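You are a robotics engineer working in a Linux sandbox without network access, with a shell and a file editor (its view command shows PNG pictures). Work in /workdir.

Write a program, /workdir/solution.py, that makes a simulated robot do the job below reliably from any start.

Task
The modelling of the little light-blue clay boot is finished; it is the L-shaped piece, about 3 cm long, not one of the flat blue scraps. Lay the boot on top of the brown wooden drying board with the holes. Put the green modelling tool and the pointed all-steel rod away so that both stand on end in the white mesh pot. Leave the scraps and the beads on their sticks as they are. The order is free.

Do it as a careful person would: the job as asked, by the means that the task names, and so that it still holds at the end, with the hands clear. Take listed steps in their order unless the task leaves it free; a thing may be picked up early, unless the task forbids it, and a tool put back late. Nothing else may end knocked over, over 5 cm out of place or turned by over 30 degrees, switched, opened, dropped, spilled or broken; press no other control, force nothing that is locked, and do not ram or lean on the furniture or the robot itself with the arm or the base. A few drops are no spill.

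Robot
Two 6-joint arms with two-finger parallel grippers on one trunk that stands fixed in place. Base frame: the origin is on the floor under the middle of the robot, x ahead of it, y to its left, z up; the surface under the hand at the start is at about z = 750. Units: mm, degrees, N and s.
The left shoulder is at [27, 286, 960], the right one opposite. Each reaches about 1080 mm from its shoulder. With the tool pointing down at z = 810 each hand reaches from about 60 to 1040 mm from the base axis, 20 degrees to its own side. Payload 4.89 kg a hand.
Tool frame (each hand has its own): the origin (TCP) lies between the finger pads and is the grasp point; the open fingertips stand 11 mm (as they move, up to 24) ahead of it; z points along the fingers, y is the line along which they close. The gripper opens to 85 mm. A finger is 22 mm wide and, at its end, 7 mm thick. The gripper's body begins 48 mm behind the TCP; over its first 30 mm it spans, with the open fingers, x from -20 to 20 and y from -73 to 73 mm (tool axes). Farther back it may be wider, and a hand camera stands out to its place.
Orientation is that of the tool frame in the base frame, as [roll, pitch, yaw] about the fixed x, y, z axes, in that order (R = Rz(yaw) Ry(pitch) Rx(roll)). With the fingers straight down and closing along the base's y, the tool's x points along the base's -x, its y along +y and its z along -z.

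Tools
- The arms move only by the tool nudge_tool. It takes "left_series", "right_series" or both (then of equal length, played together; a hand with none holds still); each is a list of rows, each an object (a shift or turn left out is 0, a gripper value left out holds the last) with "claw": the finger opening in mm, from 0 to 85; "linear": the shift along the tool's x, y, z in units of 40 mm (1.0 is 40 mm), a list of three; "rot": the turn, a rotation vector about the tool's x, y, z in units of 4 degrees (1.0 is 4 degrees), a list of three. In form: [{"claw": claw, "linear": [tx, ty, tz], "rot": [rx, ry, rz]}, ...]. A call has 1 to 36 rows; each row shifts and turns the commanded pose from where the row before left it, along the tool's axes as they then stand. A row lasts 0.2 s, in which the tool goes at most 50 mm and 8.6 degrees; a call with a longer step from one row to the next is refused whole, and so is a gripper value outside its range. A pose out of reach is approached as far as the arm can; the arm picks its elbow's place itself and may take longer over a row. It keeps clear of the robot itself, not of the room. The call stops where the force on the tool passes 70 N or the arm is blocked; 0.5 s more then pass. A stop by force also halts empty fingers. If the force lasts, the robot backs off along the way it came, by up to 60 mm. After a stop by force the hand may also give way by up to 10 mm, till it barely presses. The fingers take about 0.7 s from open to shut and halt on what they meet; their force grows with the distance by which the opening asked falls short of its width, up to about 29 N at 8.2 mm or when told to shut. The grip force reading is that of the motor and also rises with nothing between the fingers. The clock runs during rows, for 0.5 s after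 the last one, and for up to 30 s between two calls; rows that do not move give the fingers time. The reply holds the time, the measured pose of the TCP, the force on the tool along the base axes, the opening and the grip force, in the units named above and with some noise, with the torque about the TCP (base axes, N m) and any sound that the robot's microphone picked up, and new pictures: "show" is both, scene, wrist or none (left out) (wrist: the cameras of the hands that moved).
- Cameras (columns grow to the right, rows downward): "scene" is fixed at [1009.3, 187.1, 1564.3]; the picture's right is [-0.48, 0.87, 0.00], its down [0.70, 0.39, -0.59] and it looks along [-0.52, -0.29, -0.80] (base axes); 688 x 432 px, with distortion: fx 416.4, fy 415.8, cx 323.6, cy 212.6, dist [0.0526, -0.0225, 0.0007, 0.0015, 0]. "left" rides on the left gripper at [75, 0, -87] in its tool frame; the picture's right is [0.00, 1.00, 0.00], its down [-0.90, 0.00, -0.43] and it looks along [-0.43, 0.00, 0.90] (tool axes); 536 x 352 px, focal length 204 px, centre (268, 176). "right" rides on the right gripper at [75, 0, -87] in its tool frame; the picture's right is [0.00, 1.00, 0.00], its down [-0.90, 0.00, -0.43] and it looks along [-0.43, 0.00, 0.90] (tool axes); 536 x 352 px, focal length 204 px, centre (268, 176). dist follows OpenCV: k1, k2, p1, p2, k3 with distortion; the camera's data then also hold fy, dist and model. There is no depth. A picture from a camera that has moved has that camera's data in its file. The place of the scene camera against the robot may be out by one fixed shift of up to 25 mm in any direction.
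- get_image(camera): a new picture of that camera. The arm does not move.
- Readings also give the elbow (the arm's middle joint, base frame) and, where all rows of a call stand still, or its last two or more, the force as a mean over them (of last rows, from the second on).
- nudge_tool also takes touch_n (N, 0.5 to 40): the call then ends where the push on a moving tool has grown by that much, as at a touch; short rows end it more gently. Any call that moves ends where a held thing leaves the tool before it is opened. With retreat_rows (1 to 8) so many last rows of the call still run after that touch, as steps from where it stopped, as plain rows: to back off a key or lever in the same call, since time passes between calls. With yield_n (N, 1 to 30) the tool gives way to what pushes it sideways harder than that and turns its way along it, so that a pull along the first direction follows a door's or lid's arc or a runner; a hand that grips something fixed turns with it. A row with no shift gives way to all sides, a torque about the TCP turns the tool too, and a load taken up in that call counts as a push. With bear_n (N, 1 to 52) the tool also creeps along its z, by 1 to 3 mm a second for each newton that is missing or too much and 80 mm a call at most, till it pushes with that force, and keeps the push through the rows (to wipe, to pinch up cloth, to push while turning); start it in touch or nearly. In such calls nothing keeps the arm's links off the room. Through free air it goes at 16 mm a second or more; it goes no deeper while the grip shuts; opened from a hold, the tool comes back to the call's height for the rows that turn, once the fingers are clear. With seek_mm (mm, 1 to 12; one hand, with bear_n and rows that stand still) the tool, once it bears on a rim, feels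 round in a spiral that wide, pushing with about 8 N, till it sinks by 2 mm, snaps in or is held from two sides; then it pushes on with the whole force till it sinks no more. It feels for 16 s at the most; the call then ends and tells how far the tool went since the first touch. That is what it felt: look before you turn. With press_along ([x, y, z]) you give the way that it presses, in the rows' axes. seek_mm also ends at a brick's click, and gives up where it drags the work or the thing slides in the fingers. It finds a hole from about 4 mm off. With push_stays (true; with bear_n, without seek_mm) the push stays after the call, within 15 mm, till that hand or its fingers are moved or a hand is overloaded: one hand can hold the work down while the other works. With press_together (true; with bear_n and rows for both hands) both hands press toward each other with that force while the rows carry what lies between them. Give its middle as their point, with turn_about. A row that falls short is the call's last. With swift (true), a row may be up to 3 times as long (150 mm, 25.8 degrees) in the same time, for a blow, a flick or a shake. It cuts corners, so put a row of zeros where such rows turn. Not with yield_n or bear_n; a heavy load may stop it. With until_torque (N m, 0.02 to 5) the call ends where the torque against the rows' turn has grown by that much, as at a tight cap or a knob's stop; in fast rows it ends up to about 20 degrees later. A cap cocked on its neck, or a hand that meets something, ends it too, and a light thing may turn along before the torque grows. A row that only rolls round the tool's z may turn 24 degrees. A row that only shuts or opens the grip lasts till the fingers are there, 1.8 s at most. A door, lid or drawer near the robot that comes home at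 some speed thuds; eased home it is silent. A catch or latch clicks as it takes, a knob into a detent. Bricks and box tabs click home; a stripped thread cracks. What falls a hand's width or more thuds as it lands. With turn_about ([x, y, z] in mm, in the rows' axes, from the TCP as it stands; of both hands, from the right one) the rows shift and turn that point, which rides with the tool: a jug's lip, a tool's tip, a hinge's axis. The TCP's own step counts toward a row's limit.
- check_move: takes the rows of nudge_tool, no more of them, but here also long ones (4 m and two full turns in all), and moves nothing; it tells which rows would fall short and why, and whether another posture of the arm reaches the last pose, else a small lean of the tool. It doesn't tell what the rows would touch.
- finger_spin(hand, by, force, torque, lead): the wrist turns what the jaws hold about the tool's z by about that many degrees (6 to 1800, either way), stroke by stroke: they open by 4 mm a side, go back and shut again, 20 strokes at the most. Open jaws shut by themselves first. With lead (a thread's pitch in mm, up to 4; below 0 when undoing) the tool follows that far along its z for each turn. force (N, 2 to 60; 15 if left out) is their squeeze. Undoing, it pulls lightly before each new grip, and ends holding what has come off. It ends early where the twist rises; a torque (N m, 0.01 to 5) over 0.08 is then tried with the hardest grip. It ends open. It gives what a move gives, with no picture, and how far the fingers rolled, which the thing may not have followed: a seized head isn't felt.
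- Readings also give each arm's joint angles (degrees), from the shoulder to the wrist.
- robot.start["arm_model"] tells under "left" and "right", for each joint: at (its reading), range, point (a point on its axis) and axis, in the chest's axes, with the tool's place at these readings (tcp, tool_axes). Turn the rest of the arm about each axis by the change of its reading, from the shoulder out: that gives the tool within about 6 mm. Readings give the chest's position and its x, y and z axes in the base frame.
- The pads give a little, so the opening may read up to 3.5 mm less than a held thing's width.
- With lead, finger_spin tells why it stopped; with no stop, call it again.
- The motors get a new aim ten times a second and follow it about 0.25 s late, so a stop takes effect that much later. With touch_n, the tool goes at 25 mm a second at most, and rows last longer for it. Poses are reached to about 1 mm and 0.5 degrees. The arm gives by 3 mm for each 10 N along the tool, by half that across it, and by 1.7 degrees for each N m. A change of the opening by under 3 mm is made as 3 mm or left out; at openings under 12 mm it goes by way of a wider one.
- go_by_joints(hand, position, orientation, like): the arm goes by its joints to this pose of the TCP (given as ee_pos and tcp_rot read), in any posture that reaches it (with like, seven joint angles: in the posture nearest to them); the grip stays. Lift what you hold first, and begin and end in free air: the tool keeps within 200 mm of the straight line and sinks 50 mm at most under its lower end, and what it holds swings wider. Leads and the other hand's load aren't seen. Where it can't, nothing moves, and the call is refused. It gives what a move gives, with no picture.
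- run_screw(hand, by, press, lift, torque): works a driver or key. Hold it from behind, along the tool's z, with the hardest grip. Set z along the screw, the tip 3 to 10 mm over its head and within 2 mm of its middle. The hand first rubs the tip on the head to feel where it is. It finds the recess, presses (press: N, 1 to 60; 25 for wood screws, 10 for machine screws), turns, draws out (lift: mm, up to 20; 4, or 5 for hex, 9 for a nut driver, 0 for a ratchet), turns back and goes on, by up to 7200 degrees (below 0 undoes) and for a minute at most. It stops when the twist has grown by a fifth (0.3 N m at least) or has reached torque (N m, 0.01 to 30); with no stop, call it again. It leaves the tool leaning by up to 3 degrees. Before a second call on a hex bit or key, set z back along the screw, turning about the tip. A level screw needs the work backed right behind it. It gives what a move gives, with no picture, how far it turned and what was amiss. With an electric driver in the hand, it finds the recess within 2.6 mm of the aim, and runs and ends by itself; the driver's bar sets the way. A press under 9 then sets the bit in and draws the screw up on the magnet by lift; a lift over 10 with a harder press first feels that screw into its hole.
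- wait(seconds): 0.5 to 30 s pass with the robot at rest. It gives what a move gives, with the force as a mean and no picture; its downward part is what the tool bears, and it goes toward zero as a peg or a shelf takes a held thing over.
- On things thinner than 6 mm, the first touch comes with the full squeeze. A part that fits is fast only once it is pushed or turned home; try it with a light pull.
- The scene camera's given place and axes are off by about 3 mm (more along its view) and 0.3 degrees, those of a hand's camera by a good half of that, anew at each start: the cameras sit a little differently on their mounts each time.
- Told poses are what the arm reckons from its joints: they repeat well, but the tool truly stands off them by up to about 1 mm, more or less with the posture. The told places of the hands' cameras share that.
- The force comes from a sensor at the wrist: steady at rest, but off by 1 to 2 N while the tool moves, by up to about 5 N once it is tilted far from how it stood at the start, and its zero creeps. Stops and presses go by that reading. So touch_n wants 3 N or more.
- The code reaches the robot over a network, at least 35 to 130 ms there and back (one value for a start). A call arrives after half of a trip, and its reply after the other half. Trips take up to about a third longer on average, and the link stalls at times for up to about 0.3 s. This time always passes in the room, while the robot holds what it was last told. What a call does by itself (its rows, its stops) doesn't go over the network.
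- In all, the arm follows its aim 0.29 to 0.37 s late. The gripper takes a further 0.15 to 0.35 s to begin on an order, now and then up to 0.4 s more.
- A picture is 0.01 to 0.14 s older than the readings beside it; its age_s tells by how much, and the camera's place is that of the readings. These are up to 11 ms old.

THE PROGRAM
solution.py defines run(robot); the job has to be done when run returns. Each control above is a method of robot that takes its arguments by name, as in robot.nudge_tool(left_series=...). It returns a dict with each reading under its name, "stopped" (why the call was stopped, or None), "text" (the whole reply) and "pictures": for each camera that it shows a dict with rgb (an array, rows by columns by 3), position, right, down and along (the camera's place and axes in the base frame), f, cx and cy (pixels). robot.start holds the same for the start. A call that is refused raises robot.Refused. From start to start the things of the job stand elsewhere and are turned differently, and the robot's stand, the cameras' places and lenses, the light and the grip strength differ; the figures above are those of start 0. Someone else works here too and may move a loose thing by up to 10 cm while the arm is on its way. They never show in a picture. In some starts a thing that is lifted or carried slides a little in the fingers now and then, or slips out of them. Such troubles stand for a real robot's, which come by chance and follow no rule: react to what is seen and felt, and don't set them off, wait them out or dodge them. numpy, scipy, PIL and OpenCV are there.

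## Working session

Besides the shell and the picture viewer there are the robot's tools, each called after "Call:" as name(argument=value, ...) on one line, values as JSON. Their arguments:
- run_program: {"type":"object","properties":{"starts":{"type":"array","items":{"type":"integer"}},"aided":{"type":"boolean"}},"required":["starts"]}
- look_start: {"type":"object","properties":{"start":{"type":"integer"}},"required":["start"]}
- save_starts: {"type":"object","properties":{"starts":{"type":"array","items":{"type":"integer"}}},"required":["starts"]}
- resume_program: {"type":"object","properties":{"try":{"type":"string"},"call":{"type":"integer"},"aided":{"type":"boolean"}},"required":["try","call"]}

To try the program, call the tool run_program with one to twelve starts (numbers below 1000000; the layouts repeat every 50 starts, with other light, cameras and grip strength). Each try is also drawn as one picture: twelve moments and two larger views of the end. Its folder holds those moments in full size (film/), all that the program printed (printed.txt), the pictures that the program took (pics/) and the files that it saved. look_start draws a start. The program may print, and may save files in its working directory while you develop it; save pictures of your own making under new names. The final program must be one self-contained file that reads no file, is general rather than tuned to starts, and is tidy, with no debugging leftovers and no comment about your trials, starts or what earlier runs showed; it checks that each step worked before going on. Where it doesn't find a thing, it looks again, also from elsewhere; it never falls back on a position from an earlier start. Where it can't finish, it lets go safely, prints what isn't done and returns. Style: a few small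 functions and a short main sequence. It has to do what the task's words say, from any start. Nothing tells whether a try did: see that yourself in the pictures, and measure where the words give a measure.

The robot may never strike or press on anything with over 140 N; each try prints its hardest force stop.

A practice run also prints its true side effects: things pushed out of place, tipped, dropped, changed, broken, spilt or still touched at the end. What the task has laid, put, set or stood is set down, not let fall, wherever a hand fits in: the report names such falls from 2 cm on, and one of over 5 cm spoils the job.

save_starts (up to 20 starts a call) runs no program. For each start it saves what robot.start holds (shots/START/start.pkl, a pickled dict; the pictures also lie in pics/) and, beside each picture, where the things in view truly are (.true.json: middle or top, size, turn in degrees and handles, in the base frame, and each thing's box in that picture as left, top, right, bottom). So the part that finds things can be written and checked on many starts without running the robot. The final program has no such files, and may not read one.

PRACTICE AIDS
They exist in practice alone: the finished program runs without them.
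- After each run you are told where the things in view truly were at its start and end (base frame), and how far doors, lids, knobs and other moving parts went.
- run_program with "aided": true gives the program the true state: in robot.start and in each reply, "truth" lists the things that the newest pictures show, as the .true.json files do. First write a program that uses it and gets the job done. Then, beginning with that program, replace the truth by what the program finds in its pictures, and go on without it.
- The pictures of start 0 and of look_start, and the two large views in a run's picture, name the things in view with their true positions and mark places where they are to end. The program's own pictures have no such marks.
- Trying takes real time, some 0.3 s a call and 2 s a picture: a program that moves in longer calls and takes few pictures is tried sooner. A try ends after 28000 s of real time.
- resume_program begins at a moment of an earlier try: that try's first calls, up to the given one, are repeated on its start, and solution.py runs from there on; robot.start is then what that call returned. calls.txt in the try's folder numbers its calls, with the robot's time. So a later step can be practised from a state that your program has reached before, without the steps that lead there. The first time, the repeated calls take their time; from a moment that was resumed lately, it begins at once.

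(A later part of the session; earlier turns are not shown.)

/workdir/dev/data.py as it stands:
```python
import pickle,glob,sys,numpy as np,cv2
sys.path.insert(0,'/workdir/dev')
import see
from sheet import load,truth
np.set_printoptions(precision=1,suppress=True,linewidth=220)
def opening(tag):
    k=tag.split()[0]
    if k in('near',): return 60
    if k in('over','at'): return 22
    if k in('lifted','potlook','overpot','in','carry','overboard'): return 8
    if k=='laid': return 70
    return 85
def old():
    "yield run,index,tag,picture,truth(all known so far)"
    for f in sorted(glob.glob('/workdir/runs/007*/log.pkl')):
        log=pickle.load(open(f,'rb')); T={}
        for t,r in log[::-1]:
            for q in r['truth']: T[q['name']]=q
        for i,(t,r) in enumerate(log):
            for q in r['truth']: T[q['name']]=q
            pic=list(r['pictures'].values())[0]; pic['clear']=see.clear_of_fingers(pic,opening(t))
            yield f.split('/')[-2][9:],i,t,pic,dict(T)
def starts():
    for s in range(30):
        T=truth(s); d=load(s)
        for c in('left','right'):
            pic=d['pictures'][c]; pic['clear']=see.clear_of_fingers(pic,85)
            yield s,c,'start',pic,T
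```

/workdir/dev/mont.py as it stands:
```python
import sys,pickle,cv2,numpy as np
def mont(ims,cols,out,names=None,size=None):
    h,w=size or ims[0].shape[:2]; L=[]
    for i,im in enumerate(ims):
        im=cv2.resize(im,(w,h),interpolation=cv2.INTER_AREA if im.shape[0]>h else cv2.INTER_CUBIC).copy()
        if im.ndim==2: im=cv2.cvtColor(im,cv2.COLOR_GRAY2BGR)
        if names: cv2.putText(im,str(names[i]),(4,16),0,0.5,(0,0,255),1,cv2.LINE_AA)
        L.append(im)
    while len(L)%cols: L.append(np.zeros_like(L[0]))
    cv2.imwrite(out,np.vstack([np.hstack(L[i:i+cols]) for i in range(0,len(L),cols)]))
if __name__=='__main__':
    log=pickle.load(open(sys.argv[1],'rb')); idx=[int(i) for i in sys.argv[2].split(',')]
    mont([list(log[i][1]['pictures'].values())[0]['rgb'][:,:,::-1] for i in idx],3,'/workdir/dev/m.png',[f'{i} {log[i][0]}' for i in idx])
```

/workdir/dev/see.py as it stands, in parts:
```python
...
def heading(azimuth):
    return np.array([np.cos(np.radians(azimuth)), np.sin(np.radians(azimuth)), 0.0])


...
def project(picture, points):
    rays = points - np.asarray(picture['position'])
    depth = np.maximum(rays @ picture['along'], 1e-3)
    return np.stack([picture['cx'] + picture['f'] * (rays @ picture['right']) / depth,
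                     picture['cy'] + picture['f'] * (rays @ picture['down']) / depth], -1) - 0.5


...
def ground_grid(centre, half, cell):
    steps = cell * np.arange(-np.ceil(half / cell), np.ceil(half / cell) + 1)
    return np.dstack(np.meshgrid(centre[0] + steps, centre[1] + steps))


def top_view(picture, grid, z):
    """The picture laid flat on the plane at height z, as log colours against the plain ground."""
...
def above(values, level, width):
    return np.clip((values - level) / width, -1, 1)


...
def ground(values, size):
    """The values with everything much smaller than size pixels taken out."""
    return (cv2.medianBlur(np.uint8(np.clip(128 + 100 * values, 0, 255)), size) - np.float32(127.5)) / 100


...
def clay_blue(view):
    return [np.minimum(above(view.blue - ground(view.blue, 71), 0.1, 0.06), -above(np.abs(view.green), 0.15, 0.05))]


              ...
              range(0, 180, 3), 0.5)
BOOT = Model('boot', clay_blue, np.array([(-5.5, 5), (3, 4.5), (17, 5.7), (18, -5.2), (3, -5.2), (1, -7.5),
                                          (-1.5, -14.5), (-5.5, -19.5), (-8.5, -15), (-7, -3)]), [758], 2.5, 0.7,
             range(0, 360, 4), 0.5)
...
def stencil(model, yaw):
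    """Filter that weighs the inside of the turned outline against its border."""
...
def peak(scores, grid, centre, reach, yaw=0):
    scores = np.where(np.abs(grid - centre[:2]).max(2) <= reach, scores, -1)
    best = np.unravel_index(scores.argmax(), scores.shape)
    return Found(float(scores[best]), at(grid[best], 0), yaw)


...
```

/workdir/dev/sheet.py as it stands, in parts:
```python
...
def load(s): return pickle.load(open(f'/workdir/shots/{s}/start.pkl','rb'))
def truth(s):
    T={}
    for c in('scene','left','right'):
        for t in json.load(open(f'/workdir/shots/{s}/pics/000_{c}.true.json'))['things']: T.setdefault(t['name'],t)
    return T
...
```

```bash
cd /workdir && cat solution.py && cat dev/ev5.py dev/ev4.py dev/ev3.py && cat runs/007_start12/trace.txt | cut -c1-170 | head -70
```

```text
import numpy as np, pickle, cv2
from scipy.spatial.transform import Rotation as Rot
UP=np.array([0,0,1.])
def heading(az): return np.array([np.cos(np.radians(az)),np.sin(np.radians(az)),0])
def pose(az,tilt=0):
    t=np.radians(tilt); c=heading(az)
    z=np.sin(t)*c-np.cos(t)*UP; x=np.cos(t)*c+np.sin(t)*UP
    return np.c_[x,np.cross(z,x),z]
def at(p,z): return np.array([p[0],p[1],z],float)
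LOG=[]; T={}; F=open('trace.txt','w')
KEY=('creased clay boot','wooden drying board','green modelling tool','steel detail rod','pot')
def note(rep):
    for t in rep.get('truth',[]):
        if t['name'] in KEY:
            o=T.get(t['name']); c=lambda t:np.array(t.get('centre',t.get('top')))
            if o is None or np.abs(c(o)-c(t)).max()>2: print('     truth',t['name'],c(t),t.get('yaw'),t.get('tilt'),file=F)
        T[t['name']]=t
class Hand:
    def __init__(s,robot,side):
        s.r=robot; s.side=side; s.sign=1 if side=='left' else -1; s.take(robot.start)
    def take(s,rep):
        s.rep=rep; s.p=np.array(rep[s.side+'_ee_pos']); s.R=Rot.from_euler('xyz',rep[s.side+'_tcp_rot'],degrees=True).as_matrix()
        s.w=rep[s.side+'_grip_width']; note(rep)
    def go(s,p,R=None,claw=None,step=35,turn=6,tag='',**kw):
        p=np.array(p,float); R=s.R if R is None else R
        rv=Rot.from_matrix(s.R.T@R).as_rotvec()
        n=int(np.ceil(max(np.linalg.norm(p-s.p)/step,np.degrees(np.linalg.norm(rv))/turn,1)))
        rows=[]
        for i in range(n):
            Ri=s.R@Rot.from_rotvec(rv*i/n).as_matrix()
            rows.append(dict(linear=(Ri.T@(p-s.p)/n/40).tolist(),rot=(np.degrees(rv)/n/4).tolist()))
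        if claw is not None: rows[0]['claw']=claw
        rep=s.r.nudge_tool(**{s.side+'_series':rows},**kw); s.take(rep); s.say(tag,p)
        return rep
    def say(s,tag,p=None):
        r=s.rep;h=s.side
        extra=[l for l in r['text'].split('\n') if not l.startswith(('left','right','chest','t:','stopped'))]
        print(tag,h,'t',r['t'],'p',s.p,'err',None if p is None else (s.p-p).round(1),'F',r[h+'_ft_force'],'w',s.w,'g',r[h+'_gripper_force'],(r['stopped'] or '')[:110],extra or '',file=F,flush=True)
    def grip(s,w,tag='grip',n=1):
        s.take(s.r.nudge_tool(**{s.side+'_series':[dict(claw=w)]*n})); s.say(tag)
    def look(s,tag,cam=None):
        rep=s.r.get_image(camera=cam or s.side); note(rep)
        LOG.append((tag,rep))
        return rep['pictures'][cam or s.side]
def project(pic,P):
    d=np.asarray(P,float)-pic['position']; z=d@pic['along']
    return np.stack([pic['cx']+pic['f']*(d@pic['right'])/z,pic['cy']+pic['f']*(d@pic['down'])/z],-1)
BOOT=np.array([(-5.5,-5),(3,-4.5),(17,-5.7),(18,5.2),(3,5.2),(1,7.5),(-1.5,14.5),(-5.5,19.5),(-8.5,15),(-7,3)])*[1,-1]
def boot_pose(pic,c,res=0.4):
    a=np.arange(-50,50,res); X,Y=np.meshgrid(c[0]+a,c[1]+a)
    uv=(project(pic,np.dstack([X,Y,np.full_like(X,758)]))-0.5).astype(np.float32)
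    im=cv2.remap(pic['rgb'],uv[...,0],uv[...,1],cv2.INTER_LINEAR).astype(np.float32)+8
    b=np.log(im[...,2]/im[...,0]); m=np.clip((b-np.median(b)-0.13)/0.06,-1,1)
    best=(-9,)
    for yaw in range(0,360,2):
        h=heading(yaw)[:2]; P=BOOT@np.array([h,[-h[1],h[0]]])/res+65
        k=np.zeros((131,131),np.uint8); cv2.fillPoly(k,[np.round(P*16).astype(np.int32)],1,shift=4)
        ring=cv2.dilate(k,np.ones((13,13)))-k
        sc=cv2.filter2D(m,-1,(k/k.sum()-ring/ring.sum()).astype(np.float32)/2)
        i,j=np.unravel_index(sc.argmax(),sc.shape)
        if sc[i,j]>best[0]: best=(sc[i,j],np.array([X[i,j],Y[i,j],758]),yaw)
    print('   boot fit',best,T['creased clay boot'],file=F)
    return best[1:]
def work(robot):
    L,R=Hand(robot,'left'),Hand(robot,'right')
    b0=np.array(T['creased clay boot']['centre']); mat=b0+[12,-21,0]; line=mat[0]-25
    for h in (R,L): h.go([400,h.p[1],h.p[2]],tag='back')
    R.go([400,-480,1050])
    L.go([mat[0]-50,mat[1]+130,950],pose(180,-5),claw=85,tag='overview'); L.look('overview boot')
    b=b0
    L.go([min(b[0],line),b[1],815],pose(210),claw=60,tag='near')
    for w in (8,):
        L.go(at(b-10*heading(210),810),pose(210),claw=60,tag='near'); pic=L.look('near boot')
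        o,yaw=boot_pose(pic,b); g=o+16*heading(yaw)
        L.go(at(g+10*heading(yaw),790),pose(yaw+180),claw=40,tag='over'); pic=L.look('over boot')
        o,yaw=boot_pose(pic,b); g=o+15*heading(yaw)
        L.grip(0); L.grip(22)
        L.go(at(g,790),pose(yaw+180),step=6,tag='down')
        L.go(at(g,778.5),pose(yaw+180),step=6,tag='down'); L.look('at boot')
        L.grip(w); L.look('gripped'); L.go(at(g,790),step=8,tag='up'); L.look('lifted boot')
        L.go(at(g,790)+[-30,0,0],step=15,tag='up'); L.go(at(g,790),step=15,tag='up'); robot.wait(seconds=8); L.look('lifted boot')
        L.go(at(g,779),step=4,tag='down'); L.grip(22); L.look('released')
        L.go(at(g,790),step=8); L.go(at(g+10*heading(yaw),790),pose(yaw+180),claw=40,tag='over'); pic=L.look('over boot after')
        o,yaw=boot_pose(pic,b)
def run(robot):
    try: work(robot)
    finally: pickle.dump(LOG,open('log.pkl','wb')); F.close()
import sys,time; sys.path.insert(0,'/workdir/dev')
from data import *
from see import *
print(load(0)['arm_model']['left']['range'])
for run,i,t,pic,T in old():
    k=t.split()[0]; c=np.array(T['pot']['top'])
    if k in('potlook','after'):
        c=match_pot(pic,c,20).place; out=[]
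        for m in (ROD,GREEN):
            for z in (760,790):
                p=m._replace(outline=symmetric([(-22,5),(22,5)]),heights=[z],yaws=range(0,180,6))
                out.append(match(p,[pic],c,18).score)
        print(run,t[:16].ljust(17),np.round(out,2).tolist())
for run,i,t,pic,T in old():
    k=t.split()[0]; b=T['creased clay boot']; B=T['wooden drying board']
    if t in('lifted boot','carry boot','overboard'):
        y=np.array(pic['right']); az=np.degrees(np.arctan2(y[1],y[0]))+90; p=np.array(pic['position'])-75*heading(az)-87*UP
        f=match(BOOT._replace(heights=[p[2]-20],yaws=np.arange(-16,17,4)+az-180),[pic],p+16*heading(az),5)
        s=f'{run} {t} held={b["centre"][2]>780} {f.score:.2f}'
        if t!='lifted boot':
            f=match(BOARD._replace(yaws=range(57,88,3)),[pic],np.array(B['centre']),110); s+=f'  board {f.score:.2f} {f.place[:2]-B["centre"][:2]} {f.yaw}'
        print(s)
    if t in('end','overview boot'):
        f=match(BOOT._replace(heights=[783]),[pic],np.array(B['centre']),85); print(run,t,'on board',b['centre'][2]>780,f'{f.score:.2f}',f.place[:2]-B['centre'][:2])
        f=match(BOOT,[pic],np.array(B['centre'])-[120,155,0],200); print('        on mat',f'{f.score:.2f}',f.place[:2]-b['centre'][:2])
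import sys,time,itertools; sys.path.insert(0,'/workdir/dev')
from data import *
from see import *
np.set_printoptions(precision=2)
cases=[]
for run,i,t,pic,T in old():
    k=t.split()[0]
    if k in('overview','near') and (i<5 or k=='overview') :
        if i==0 or True:
            o=np.array(T['wooden drying board']['centre'])-[818,106,765]; mat=o+[690,-49,0]
        q=T['steel detail rod']; here=q['centre'][2]<770
        g=ground_grid(mat,280,1); cases.append((f'{run} {i} {k}',g,top_view(pic,g,756),q if here else None,k))
def scores(ev,m):
    iso,E=ev
    best=np.full(iso.shape,-1,np.float32); Y=np.zeros(iso.shape,int)
    for yaw in m.yaws:
        e=np.float32(iso-np.real(E*np.exp(-2j*np.radians(yaw))))
        s=cv2.filter2D(e,-1,stencil(m,yaw),borderType=cv2.BORDER_CONSTANT); Y[s>best]=yaw; best=np.maximum(best,s)
    return best,Y
def make(size,level,stepw,faint,mix):
    def f(view):
        light, green, blue = blur(view.light, 1), blur(view.green, 1.5), blur(view.blue, 1.5)
        streak = blur(np.abs(light - ground(light, size)), 1.5)
        coloured = (green < -0.065) | (green > 0.13) | (np.abs(blue) > 0.3) | (blue/2+green<-0.11)
        coloured = cv2.morphologyEx(np.uint8(coloured),cv2.MORPH_OPEN,np.ones((4,4)))
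        step=cv2.morphologyEx(ground(blue,21),cv2.MORPH_GRADIENT,np.ones((11,11)))
        ok=(1-stepw*np.clip((step-0.06)/0.08,0,1))*(1-cv2.dilate(coloured, np.ones((13, 13))))*cv2.erode(np.uint8(view.seen),np.ones((11,11)))
        dy,dx=np.gradient(light); E=(dx+1j*dy)**2/(dx**2+dy**2+faint**2)
        return (1-mix)*(1+above(streak, level, level*0.7))*ok, 2*mix*E*ok
    return f
def spindle(w): 
    h=[(-74,2.5),(-55,w),(0,w),(40,w*0.55),(74,1.5)]; return np.array(h+[(x,-y) for x,y in h[::-1]])
for size,level,stepw,w,sig,op in eval(sys.argv[1]):
    m=ROD._replace(evidence=make(size,level,stepw,sig,op),outline=spindle(w),yaws=range(0,360,3))
    tr={'overview':[],'near':[]}; fa=[]; lat=[]; lon=[]
    for lab,g,v,q,k in cases:
        b,Y=scores(m.evidence(v),m)
        if q:
            d=g-q['centre'][:2]; u=heading(q['yaw'])[:2]; n=heading(q['yaw']+90)[:2]
            near=(np.abs(d@n)<16)&(np.abs(d@u)<90); p=np.unravel_index((b*near).argmax(),b.shape); tr[k].append(b[p])
            if k=='near': e=d[p]-42*heading(facing(Y[p])+180)[:2]+42*u; lat.append(e@n); lon.append(e@u)
            b=b*~near
        p=np.unravel_index(b.argmax(),b.shape); fa.append((round(float(b[p]),2),lab,(g[p]-g[280,280]).astype(int).tolist(),int(Y[p])))
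    print((size,level,stepw,w,sig,op),'over',np.array(tr['overview']),'near',np.array(tr['near']),'lat',np.round(lat,0),'lon',np.round(lon,0),'\n    false',sorted(fa)[::-1][:3],flush=True)
import sys,time; sys.path.insert(0,'/workdir/dev')
from data import *
import see
from see import *
keep={}
op=see.peak
def spy(scores,grid,centre,reach,yaw=0): keep['s']=scores; keep['g']=grid; return op(scores,grid,centre,reach,yaw)
see.peak=spy
for run,i,t,pic,T in old():
    k=t.split()[0]; c=np.array(T['pot']['top']); edge=T['wooden drying board']['centre'][0]-818+565
    if k=='survey':
        match_pot(pic,np.array([400,-200,0]),650); s,g=keep['s'],keep['g']; d=np.hypot(*(g-c[:2]).transpose(2,0,1))
        ok=(g[...,0]>180)&(g[...,0]<edge-20)
        f=op(s*(d<15),g,c,2000); a=op(s*(d>15)*ok,g,c,2000); b=op(s*(d>15)*~ok,g,c,2000)
        print(run,k,c[:2],f'true {f.score:.2f}',f.place[:2]-c[:2],f'false strip {a.score:.2f}',a.place[:2],f'elsewhere {b.score:.2f}',b.place[:2])
    if k in('potlook','after'):
        f=match_pot(pic,c,120); s,g=keep['s'],keep['g']; d=np.hypot(*(g-c[:2]).transpose(2,0,1)); a=op(s*(d>15),g,c,120)
        print('   ',k,f'{f.score:.2f}',f.place[:2]-c[:2],f'false {a.score:.2f}',end='')
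    if k=='in':
        f=match_pot(pic,c,25,[847]); s,g=keep['s'],keep['g']; d=np.hypot(*(g-c[:2]).transpose(2,0,1)); a=op(s*(d>8),g,c,25)
        print('   ',k,f'{f.score:.2f}',f.place[:2]-c[:2],f'false {a.score:.2f}',end='')
    if k=='after': print()
     truth creased clay boot [703. -28. 758.] None None
     truth wooden drying board [818. 106. 765.] -108.0 0
     truth green modelling tool [633. -78. 756.] 37.0 0
     truth pot [495. 143. 754.] -93.0 None
     truth steel detail rod [ 694. -120.  756.] 36.0 1
back right t 2.1 p [ 399.4 -268.8 1043.4] err [-0.6 -0.3  0.2] F [0.4, 0.3, 0.0] w 85.3 g 0.2  
back left t 4.5 p [ 399.5  337.2 1072.2] err [-0.5  0.7 -1.3] F [0.4, -0.1, 0.7] w 85.3 g 0.1  
home right t 5.9 p [ 400.8 -329.3 1050.7] err [0.8 0.7 0.7] F [1.0, 0.8, -0.8] w 85.3 g 0.0  
home left t 7.6 p [ 399.6  199.4 1050.9] err [-0.4 -0.6  0.9] F [0.4, 0.3, 0.9] w 85.3 g 0.0  
park right t 9.5 p [ 399.5 -480.2 1050.5] err [-0.5 -0.2  0.5] F [1.2, 0.5, -0.4] w 85.3 g 0.0  
overview left t 12.5 p [646.  -79.2 952.2] err [ 1.  -0.2  2.2] F [0.3, 0.1, 0.2] w 85.3 g 0.1  
near left t 14.8 p [ 648.9 -153.6  834.9] err [ 1.  -0.1 -0.1] F [0.4, -0.4, 0.6] w 60.3 g 0.0  
low left t 16.1 p [ 660.  -144.1  800.3] err [-0.   0.6  0.3] F [-0.3, -0.4, 1.0] w 26.5 g 0.2  
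lower left t 17.2 p [ 659.9 -144.3  782.4] err [-0.1  0.4 -0.6] F [0.0, 0.0, 0.5] w 26.5 g 0.2  
touch left t 19.1 p [ 659.9 -144.3  777.1] err [-0.1  0.4  7.1] F [-0.1, 0.0, 1.1] w 26.5 g 0.0 stopped in row 6 (left hand): the force on the tool changed by as much as 
back left t 20.1 p [ 660.2 -144.5  778.2] err [ 0.3 -0.2  0.1] F [0.0, 0.0, 0.6] w 26.5 g 0.0  
grip left t 21.6 p [ 660.2 -144.5  778.1] err None F [-0.1, 0.1, 0.5] w 7.3 g 19.5  
     truth steel detail rod [ 693. -121.  783.] 36.0 2
lift left t 23.0 p [ 659.2 -145.   804.6] err [-0.8 -0.3 -0.4] F [0.3, -0.3, -0.2] w 7.3 g 19.3  
     truth steel detail rod [ 695. -121.  929.] 36.0 2
lift left t 24.9 p [ 660.9 -144.7  951. ] err [ 0.9 -0.   1. ] F [-0.1, -0.3, 0.0] w 7.3 g 19.7  
     truth steel detail rod [597. 234. 937.] 42.0 5
potlook left t 27.9 p [565.  206.2 960.4] err [-0.7 -0.2  0.4] F [0.5, -0.3, 0.3] w 7.3 g 19.5  
     truth steel detail rod [480. 146. 965.] 43.0 80
overpot left t 31.4 p [ 488.1  153.9 1012.3] err [ 0.1 -0.3  0. ] F [0.4, 0.5, -2.6] w 7.3 g 19.6  
     truth steel detail rod [487. 140. 814.] 19.0 79
in left t 34.0 p [487.9 153.5 968.2] err [-0.1 -0.7 70.9] F [0.7, 0.3, -1.9] w 0.0 g 14.6 stopped in row 4 (left hand): the held thing left the tool; the commanded pose i
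```

View /workdir/start0/pics/000_scene.png

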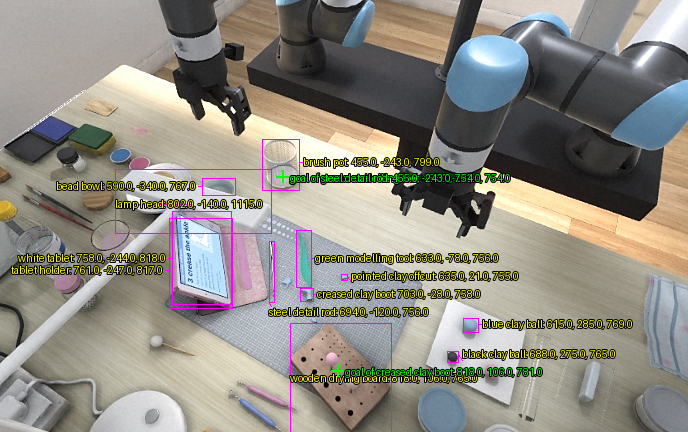

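```bash
cd /workdir && python - <<'E'
import pickle
log=pickle.load(open('runs/007_start1/log.pkl','rb'))
print([(i,t) for i,(t,r) in enumerate(log)])
E
python dev/mont.py runs/007_start1/log.pkl 0,1,2,3,16,17,18,19,20 2>&1 | tail -1
```

```text
[(0, 'survey'), (1, 'survey'), (2, 'overview steel detail rod'), (3, 'near steel detail rod'), (4, 'lifted steel detail rod'), (5, 'potlook steel detail rod'), (6, 'overpot steel detail rod'), (7, 'in steel detail rod'), (8, 'after steel detail rod'), (9, 'overview green modelling tool'), (10, 'near green modelling tool'), (11, 'lifted green modelling tool'), (12, 'potlook green modelling tool'), (13, 'overpot green modelling tool'), (14, 'in green modelling tool'), (15, 'after green modelling tool'), (16, 'overview boot'), (17, 'near boot'), (18, 'over boot'), (19, 'at boot'), (20, 'lifted boot'), (21, 'near boot'), (22, 'over boot'), (23, 'at boot'), (24, 'lifted boot'), (25, 'near boot'), (26, 'over boot'), (27, 'at boot'), (28, 'lifted boot'), (29, 'carry boot'), (30, 'overboard'), (31, 'laid'), (32, 'end')]
```

View /workdir/dev/m.png

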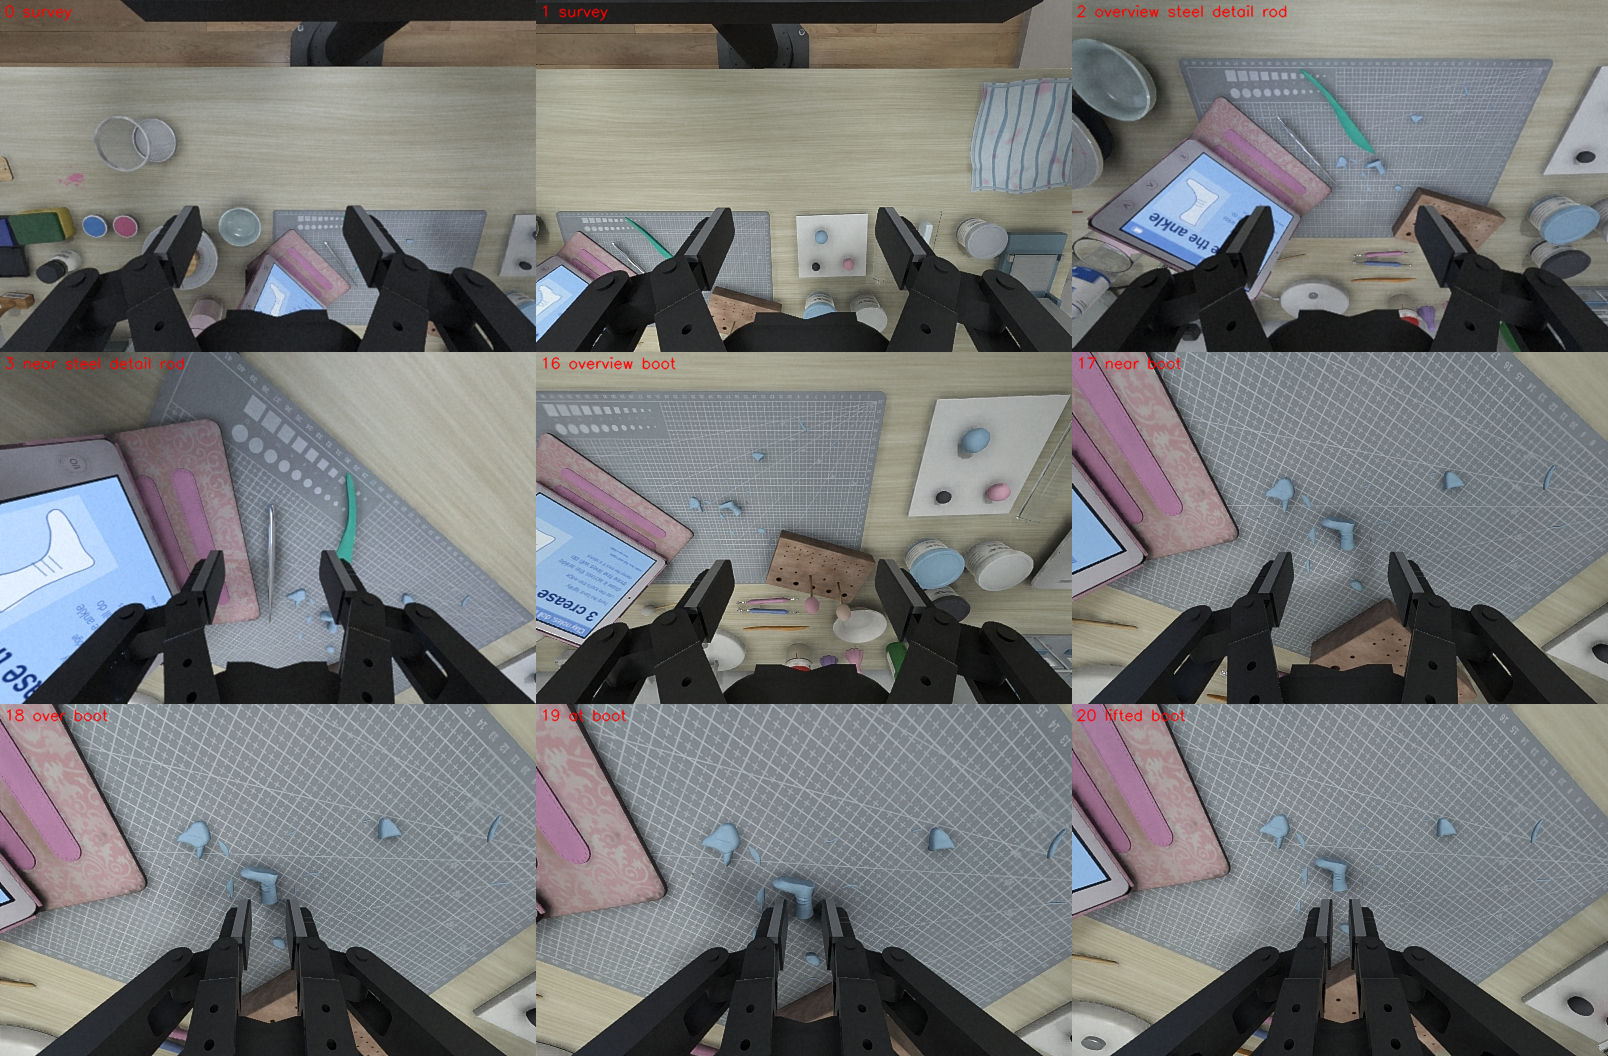

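```bash
cd /workdir && cat > dev/ev6.py <<'E'
import sys,time; sys.path.insert(0,'/workdir/dev')
from data import *
import see
from see import *
np.set_printoptions(precision=2)
def scores(ev,m):
    best=np.full(ev.shape,-1,np.float32); Y=np.zeros(ev.shape,int)
    for yaw in m.yaws:
        s=cv2.filter2D(np.float32(ev),-1,stencil(m,yaw),borderType=cv2.BORDER_CONSTANT); Y[s>best]=yaw; best=np.maximum(best,s)
    return best,Y
cases=[]
for run,i,t,pic,T in old():
    b=T['creased clay boot']
    if t in('overview boot','end','laid') or (t=='near boot' and i<20) or t.startswith('overview steel'):
        c=np.array(b['centre']); z=c[2] if c[2]<770 else 783
        g=ground_grid(c,250 if t.startswith(('overview','end')) else 140,0.7); cases.append((f'{run} {i} {t[:14]}',g,top_view(pic,g,z),c))
def make(size,dil,level):
    def f(view):
        usual=cv2.dilate(ground(view.blue,size),np.ones((dil,dil)))
        return np.minimum(above(view.blue-usual,level,0.06),-above(np.abs(view.green),0.15,0.05))*view.seen
    return f
for p in eval(sys.argv[1]):
    f=make(*p); print(p)
    for lab,g,v,c in cases:
        b,Y=scores(f(v),BOOT._replace(yaws=range(0,360,8))); d=np.hypot(*(g-c[:2]).transpose(2,0,1))
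        i=np.unravel_index((b*(d<12)).argmax(),b.shape); j=np.unravel_index((b*(d>25)).argmax(),b.shape)
        print('  ',lab.ljust(22),int(c[2]),f'true {b[i]:.2f} y{Y[i]} false {b[j]:.2f}',(g[j]-c[:2]).astype(int))
E
time python dev/ev6.py "[(61,31,0.09)]"
```

```text
(61, 31, 0.09)
   1 2 overview steel     758 true 0.61 y32 false 0.46 [ -4 -44]
   1 16 overview boot     758 true 0.60 y32 false 0.47 [ -2 -44]
   1 17 near boot         758 true 0.67 y32 false 0.48 [ -3 -46]
   1 31 laid              758 true 0.56 y32 false 0.47 [  0 -49]
   1 32 end               758 true 0.55 y344 false 0.47 [  0 -45]
   12 2 overview steel    758 true 0.58 y32 false 0.46 [ -3 -47]
   15 2 overview steel    758 true 0.60 y32 false 0.47 [229  60]
   15 5 overview steel    758 true 0.63 y32 false 0.48 [ -4 -48]
   2 2 overview steel     758 true 0.55 y32 false 0.45 [234  66]
   2 16 overview boot     758 true 0.61 y32 false 0.45 [229  64]
   2 17 near boot         758 true 0.60 y32 false 0.47 [ -3 -46]
   2 31 laid              783 true 0.56 y32 false 0.45 [ -74 -113]
   2 32 end               783 true 0.59 y40 false 0.49 [-159  234]
   24 2 overview steel    758 true 0.60 y32 false 0.46 [233  60]
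   24 16 overview boot    758 true 0.69 y32 false 0.47 [ -4 -43]
   24 17 near boot        758 true 0.72 y32 false 0.48 [ -4 -46]
   24 27 laid             783 true 0.60 y24 false 0.44 [ -74 -113]
   24 28 end              783 true 0.64 y32 false 0.50 [-158  229]
   8 2 overview steel     758 true 0.61 y32 false 0.44 [229  60]
   8 16 overview boot     758 true 0.65 y32 false 0.47 [ -4 -44]
   8 17 near boot         758 true 0.63 y32 false 0.48 [ -4 -46]
   8 31 laid              758 true 0.55 y32 false 0.48 [ -3 -48]
   8 32 end               758 true 0.59 y344 false 0.47 [ -4 -46]
real	0m21.994s
user	0m21.611s
sys	0m0.388s
```

```bash
cd /workdir && cat > dev/ev7.py <<'E'
import sys,time; sys.path.insert(0,'/workdir/dev')
from data import *
from see import *
from mont import mont
ims=[];names=[]
for run,i,t,pic,T in old():
    b=T['creased clay boot']
    if run in('2','24','8') and (t in('overview boot','end') or (t in('near boot','over boot') and i<20)):
        c=np.array(b['centre']); z=c[2] if c[2]<770 else 783
        g=ground_grid(c+[0,-15,0],55,0.7); v=top_view(pic,g,z)
        usual=cv2.dilate(ground(v.blue,61),np.ones((31,31)))
        e=np.minimum(above(v.blue-usual,0.09,0.06),-above(np.abs(v.green),0.15,0.05))*v.seen
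        px=project(pic,np.dstack([g,np.full(g.shape[:2],z)])).astype(np.float32)
        im=cv2.resize(cv2.remap(pic['rgb'],px,None,cv2.INTER_LINEAR)[...,::-1],None,fx=2,fy=2); ev=cv2.cvtColor(cv2.resize(np.uint8(127+127*e),None,fx=2,fy=2),cv2.COLOR_GRAY2BGR)
        s=cv2.filter2D(np.float32(e),-1,stencil(BOOT,32)); f=peak(s,g,c,12)
        P=(BOOT.outline@np.array([heading(32)[:2],heading(122)[:2]])+f.place[:2]-g[0,0])/0.35
        cv2.polylines(ev,[np.int32(P)],True,(0,0,255))
        ims+= [im,ev]; names+=[f'{run} {t}',f'{f.score:.2f}']
mont(ims,8,'dev/m.png',names,(200,200))
E
python dev/ev7.py
```

```text
(no output)
```

View /workdir/dev/m.png

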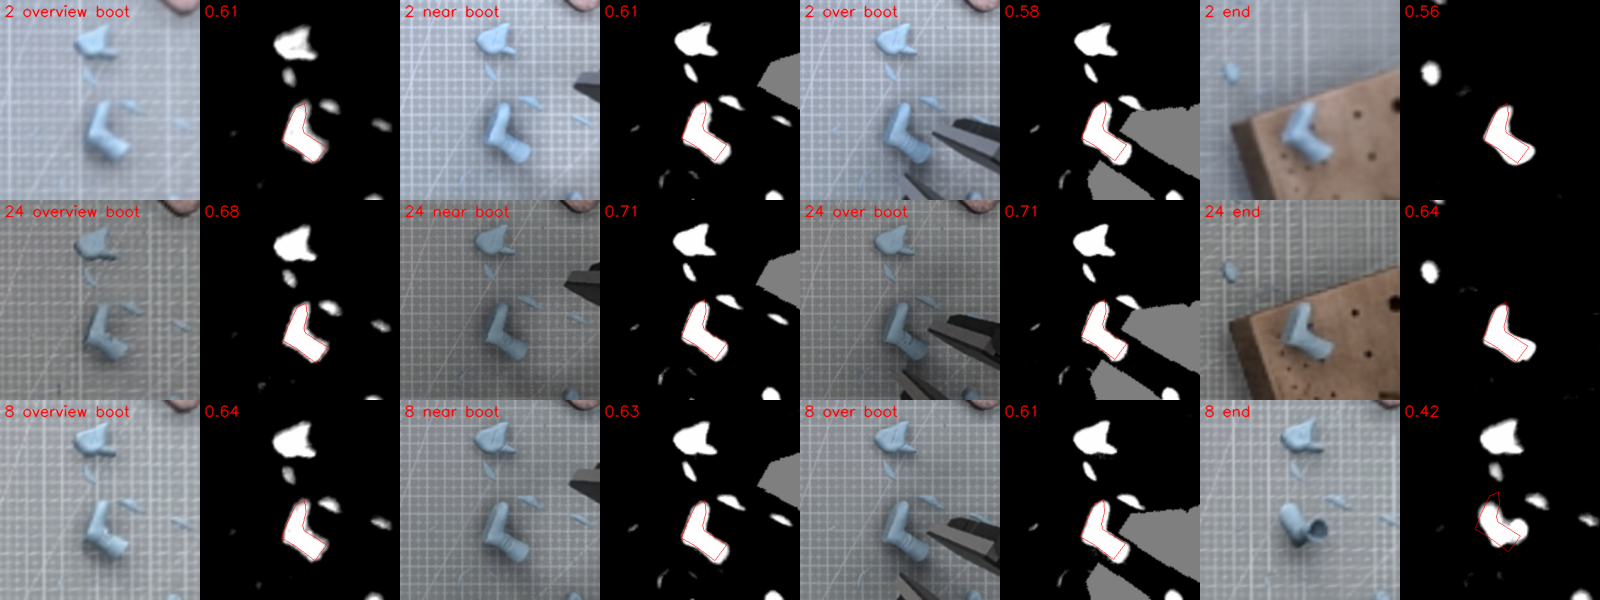

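```bash
cd /workdir && python - <<'E'
import re
s=open('dev/see.py').read()
s=s.replace("""    return [np.minimum(above(view.blue - ground(view.blue, 71), 0.1, 0.06), -above(np.abs(view.green), 0.15, 0.05))]
""","""    around = cv2.dilate(ground(view.blue, 61), np.ones((31, 31)))
    return [np.minimum(above(view.blue - around, 0.1, 0.06), -above(np.abs(view.green), 0.15, 0.05))]
""")
s=s.replace("""np.array([(-5.5, 5), (3, 4.5), (17, 5.7), (18, -5.2), (3, -5.2), (1, -7.5),
                                          (-1.5, -14.5), (-5.5, -19.5), (-8.5, -15), (-7, -3)]), [758], 2.5, 0.7,""","""np.array([(-6, 6), (3, 5.7), (19, 6.8), (20.5, -6), (4, -6.2), (2, -8.5),
                                          (-0.5, -15.5), (-5.5, -20), (-9.3, -16), (-8.2, -3)]), [758], 3, 0.7,""")
open('dev/see.py','w').write(s)
E
python dev/ev6.py "[(61,31,0.1)]"
```

```text
(61, 31, 0.1)
   1 2 overview steel     758 true 0.79 y32 false 0.52 [233  18]
   1 16 overview boot     758 true 0.78 y32 false 0.50 [237  17]
   1 17 near boot         758 true 0.85 y32 false 0.49 [  0 -50]
   1 31 laid              758 true 0.62 y48 false 0.48 [  3 -49]
   1 32 end               758 true 0.63 y8 false 0.51 [239  16]
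   12 2 overview steel    758 true 0.80 y32 false 0.51 [231  60]
   15 2 overview steel    758 true 0.78 y32 false 0.50 [232  14]
   15 5 overview steel    758 true 0.76 y32 false 0.51 [233  13]
   2 2 overview steel     758 true 0.79 y32 false 0.51 [240  18]
   2 16 overview boot     758 true 0.72 y32 false 0.51 [233  18]
   2 17 near boot         758 true 0.85 y32 false 0.48 [  0 -50]
   2 31 laid              783 true 0.76 y40 false 0.40 [ -72 -114]
   2 32 end               783 true 0.81 y32 false 0.55 [-147  223]
   24 2 overview steel    758 true 0.78 y32 false 0.52 [232  56]
   24 16 overview boot    758 true 0.78 y32 false 0.50 [233  18]
   24 17 near boot        758 true 0.84 y32 false 0.47 [ -1 -49]
   24 27 laid             783 true 0.84 y24 false 0.40 [ -72 -114]
   24 28 end              783 true 0.84 y24 false 0.57 [-146  219]
   8 2 overview steel     758 true 0.72 y32 false 0.50 [228  57]
   8 16 overview boot     758 true 0.75 y32 false 0.50 [235  16]
   8 17 near boot         758 true 0.83 y32 false 0.48 [ -1 -51]
   8 31 laid              758 true 0.64 y40 false 0.47 [  3 -52]
   8 32 end               758 true 0.66 y352 false 0.50 [239  14]
```

```bash
cd /workdir; ls runs/012_start2 runs/011_start2; cat runs/012_start2/printed.txt | cut -c1-400 | head -20; cat runs/012_start8/printed.txt | cut -c1-400 | head; cat runs/012_start2/solution.py 2>/dev/null | tail -30; python - <<'E'
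import sys; sys.path.insert(0,'dev')
from sheet import truth
import numpy as np
out=[]
for s in range(30):
    T=truth(s)
    b=T.get('creased clay boot') ; p=T.get('pot') or T.get('brush pot')
    if b and p:
        c=np.array(p.get('top',p.get('centre')))[:2]; o=np.array(b['centre'])[:2]-[703,-28]
        out.append((s,(c-o).astype(int).tolist(),o.astype(int).tolist()))
print(out)
E
```

```text
runs/011_start2:
calls.txt
film
film.png
grip.txt
log.pkl
pics
printed.txt
solution.py
trace.txt

runs/012_start2:
calls.txt
film
film.png
grip.txt
log.pkl
pics
printed.txt
solution.py
trace.txt
        h=heading(yaw)[:2]; P=BOOT@np.array([h,[-h[1],h[0]]])/res+65
        k=np.zeros((131,131),np.uint8); cv2.fillPoly(k,[np.round(P*16).astype(np.int32)],1,shift=4)
        ring=cv2.dilate(k,np.ones((13,13)))-k
        sc=cv2.filter2D(m,-1,(k/k.sum()-ring/ring.sum()).astype(np.float32)/2)
        i,j=np.unravel_index(sc.argmax(),sc.shape)
        if sc[i,j]>best[0]: best=(sc[i,j],np.array([X[i,j],Y[i,j],758]),yaw)
    print('   boot fit',best,T['creased clay boot'],file=F)
    return best[1:]
def work(robot):
    L,R=Hand(robot,'left'),Hand(robot,'right')
    for h in (R,L): h.go([400,h.p[1],h.p[2]],tag='back')
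    out=open('grip.txt','w')
    def rows(ws,move=False):
        L.take(robot.nudge_tool(left_series=[dict(claw=w,linear=[0.003*move,0,0]) for w in ws])); return L.w
    for ask in (8.5,8.5,8.5):
        rows([0]); r=[]
        for i in range(9):
            a=rows([22]); r.append((a,rows([ask])))
        print(ask,' '.join(f'{a}>{b}' for a,b in r),file=out)
    for pre in (1,2,3,4,5,6,7,8):
        r=[]
        for i in range(2):
            rows([0]); rows([22]); z=rows([pre]); a=rows([22]); r.append((z,a,rows([9])))
        print('shut,22,pre',pre,r,file=out)
    for pre in (3,4,5,6,7,8,9,10):
        rows([0]); z=rows([pre]); a=rows([22]); print('shut,pre',pre,z,a,rows([9]),file=out)
    out.close()
def run(robot):
    try: work(robot)
    finally: pickle.dump(LOG,open('log.pkl','wb')); F.close()
[(0, [455, -243], [0, 0]), (2, [388, -81], [-100, 0]), (4, [353, -483], [-50, 0]), (5, [455, 53], [-100, 0]), (6, [354, -13], [-100, 50]), (7, [410, -161], [-100, 0]), (8, [523, -197], [-50, -50]), (9, [351, -269], [-50, 50]), (10, [341, -306], [-50, 0]), (11, [417, -312], [-50, 0]), (12, [495, 143], [0, 0]), (14, [376, -308], [-50, 0]), (16, [377, -483], [0, -50]), (17, [460, -163], [-50, -50]), (18, [356, -270], [-50, 100]), (20, [425, -437], [-50, -50]), (21, [395, -287], [-50, 0]), (22, [393, -444], [0, -50]), (23, [449, -482], [0, 0]), (24, [368, -569], [-50, 0]), (25, [444, -350], [-50, -50]), (26, [503, 137], [-100, 0]), (28, [383, -248], [0, 50]), (29, [469, -216], [0, 0])]
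```

```bash
cd /workdir && cat runs/012_start2/grip.txt | cut -c1-200 | head -4; cat runs/012_start8/grip.txt | cut -c1-200 | head -4; cat runs/011_start2/grip.txt | cut -c1-260 | head -12; grep -n "boot\|left" runs/007_start24/trace.txt | tail -22 | cut -c1-150
```

```text
8.5 22.0>8.1 22.0>8.1 22.0>8.1 22.0>8.1 22.0>8.1 22.0>8.1 22.0>8.4 22.3>8.7 21.5>7.5
8.5 22.0>8.1 22.0>8.1 22.0>8.1 22.0>8.1 22.0>8.1 22.0>8.1 22.0>8.4 22.3>8.7 21.5>9.3
8.5 22.0>8.1 22.0>8.1 22.0>8.1 22.0>8.1 22.0>8.1 22.0>8.1 22.0>8.4 22.3>8.7 21.5>7.5
shut,22,pre 1 [(0.0, 22.0, 9.9), (0.0, 22.0, 9.9)]
8.5 22.1>7.9 22.1>7.9 22.1>7.9 21.6>7.7 21.6>9.6 22.3>8.9 22.1>7.9 22.1>7.9 22.1>7.7
8.5 22.1>7.9 22.1>7.9 22.1>7.9 21.6>7.7 21.6>9.6 22.3>8.9 22.1>7.9 22.1>7.7 21.6>7.7
8.5 22.1>7.9 22.1>7.9 22.1>7.9 21.6>7.7 21.6>9.6 22.3>8.9 22.1>7.9 22.1>7.7 21.6>7.7
shut,22,pre 1 [(0.0, 22.1, 10.1), (0.0, 22.1, 10.1)]
18.0 0.0 18.0>9.9 18.0>9.9 18.0>9.9 18.0>9.9
18.5 0.0 18.8>9.9 18.8>9.9 18.8>9.9 18.8>9.9
19.0 0.0 18.8>9.9 18.8>9.9 18.8>9.9 18.8>9.9
19.5 0.0 20.0>9.9 20.0>9.9 20.0>9.9 20.0>9.9
20.0 0.0 20.0>9.9 20.0>9.9 20.0>9.9 20.0>9.9
20.5 0.0 20.9>9.9 20.9>9.9 20.9>9.9 20.9>9.9
21.0 0.0 20.9>9.9 20.9>9.9 20.9>9.9 20.9>9.9
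21.5 0.0 22.0>9.9 22.0>9.9 22.0>9.9 22.0>9.9
22.0 0.0 22.0>9.9 22.0>9.9 22.0>9.9 22.0>9.9
22.5 0.0 22.9>9.9 22.9>9.9 22.9>9.9 22.9>9.9
23.0 0.0 22.9>9.9 22.9>9.9 22.9>9.9 22.9>9.9
23.5 0.0 24.1>9.9 24.1>9.9 24.1>9.9 24.1>9.9
66:grip left t 95.5 p [664.7 -14.8 779.2] err None F [0.3, -0.1, 0.7] w 10.5 g 0.1  
67:up left t 97.2 p [664.1 -14.4 814.9] err [-0.1  0.3 -0.1] F [0.1, 0.0, 0.1] w 10.5 g 0.0  
68:grip left t 99.2 p [664.1 -14.5 814.8] err None F [0.1, -0.1, 0.2] w 60.3 g 0.0  
69:near left t 100.1 p [661.3 -23.1 809.9] err [ 0.6 -0.1 -0.1] F [0.2, 0.4, 0.4] w 60.3 g 0.0  
70:   boot fit (np.float32(0.80677444), array([649.2, -23.2, 758. ]), 40) {'name': 'creased clay boot', 'centre': [652.0, -28.0, 758.0], 'corners': [[
71:over left t 102.5 p [661.2 -12.6 795.7] err [-0.3  0.3  0.7] F [0.2, -0.6, 0.1] w 21.6 g 0.0  
72:   boot fit (np.float32(0.8107636), array([649.2, -23.6, 758. ]), 40) {'name': 'creased clay boot', 'centre': [652.0, -28.0, 758.0], 'corners': [[6
73:down left t 104.5 p [661.4 -14.1 778.5] err [-0.1 -0.8 -0.5] F [0.3, 0.0, 0.7] w 21.6 g 0.1  
74:grip left t 105.9 p [661.4 -14.1 778.6] err None F [-0.1, 0.0, 0.6] w 9.3 g 0.1  
75:     truth creased clay boot [652. -27. 795.] None None
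76:up left t 107.6 p [661.4 -13.1 815.5] err [-0.1  0.2  0.5] F [0.2, 0.2, 0.0] w 9.3 g 0.4  
77:     truth creased clay boot [652.  53. 794.] None None
78:carry left t 109.2 p [661.4  66.6 815. ] err [0.  0.1 0. ] F [0.1, 0.0, 0.4] w 9.3 g 0.1  
79:     truth creased clay boot [720.  55. 793.] None None
80:carry left t 110.7 p [730.9  67.1 814. ] err [-0.1  0.6 -1. ] F [-0.2, -0.1, 0.0] w 9.3 g 0.1  
81:     truth creased clay boot [719.  54. 784.] None None
82:down left t 112.3 p [730.2  66.6 804.7] err [-0.8  0.1  0.4] F [-0.2, 0.1, 0.4] w 9.3 g 0.4  
83:grip left t 113.6 p [730.2  66.7 804.6] err None F [0.1, -0.2, 0.6] w 24.3 g 0.0  
84: left t 115.2 p [730.9  66.1 834.8] err [-0.1 -0.4 -0.2] F [0.4, 0.0, -0.1] w 24.3 g 0.2  
85: left t 116.9 p [697.2  45.5 835.2] err [0.1 0.3 0.2] F [0.7, 0.3, 0.5] w 69.9 g 0.1  
86: left t 118.3 p [619.6  86.6 835.1] err [-0.4  0.1  0.1] F [0.5, -0.2, 0.3] w 69.9 g 0.1  
87: left t 120.2 p [620.7  86.5 950. ] err [ 0.7 -0.   0. ] F [-0.2, -0.1, 0.6] w 84.9 g 0.0  
```

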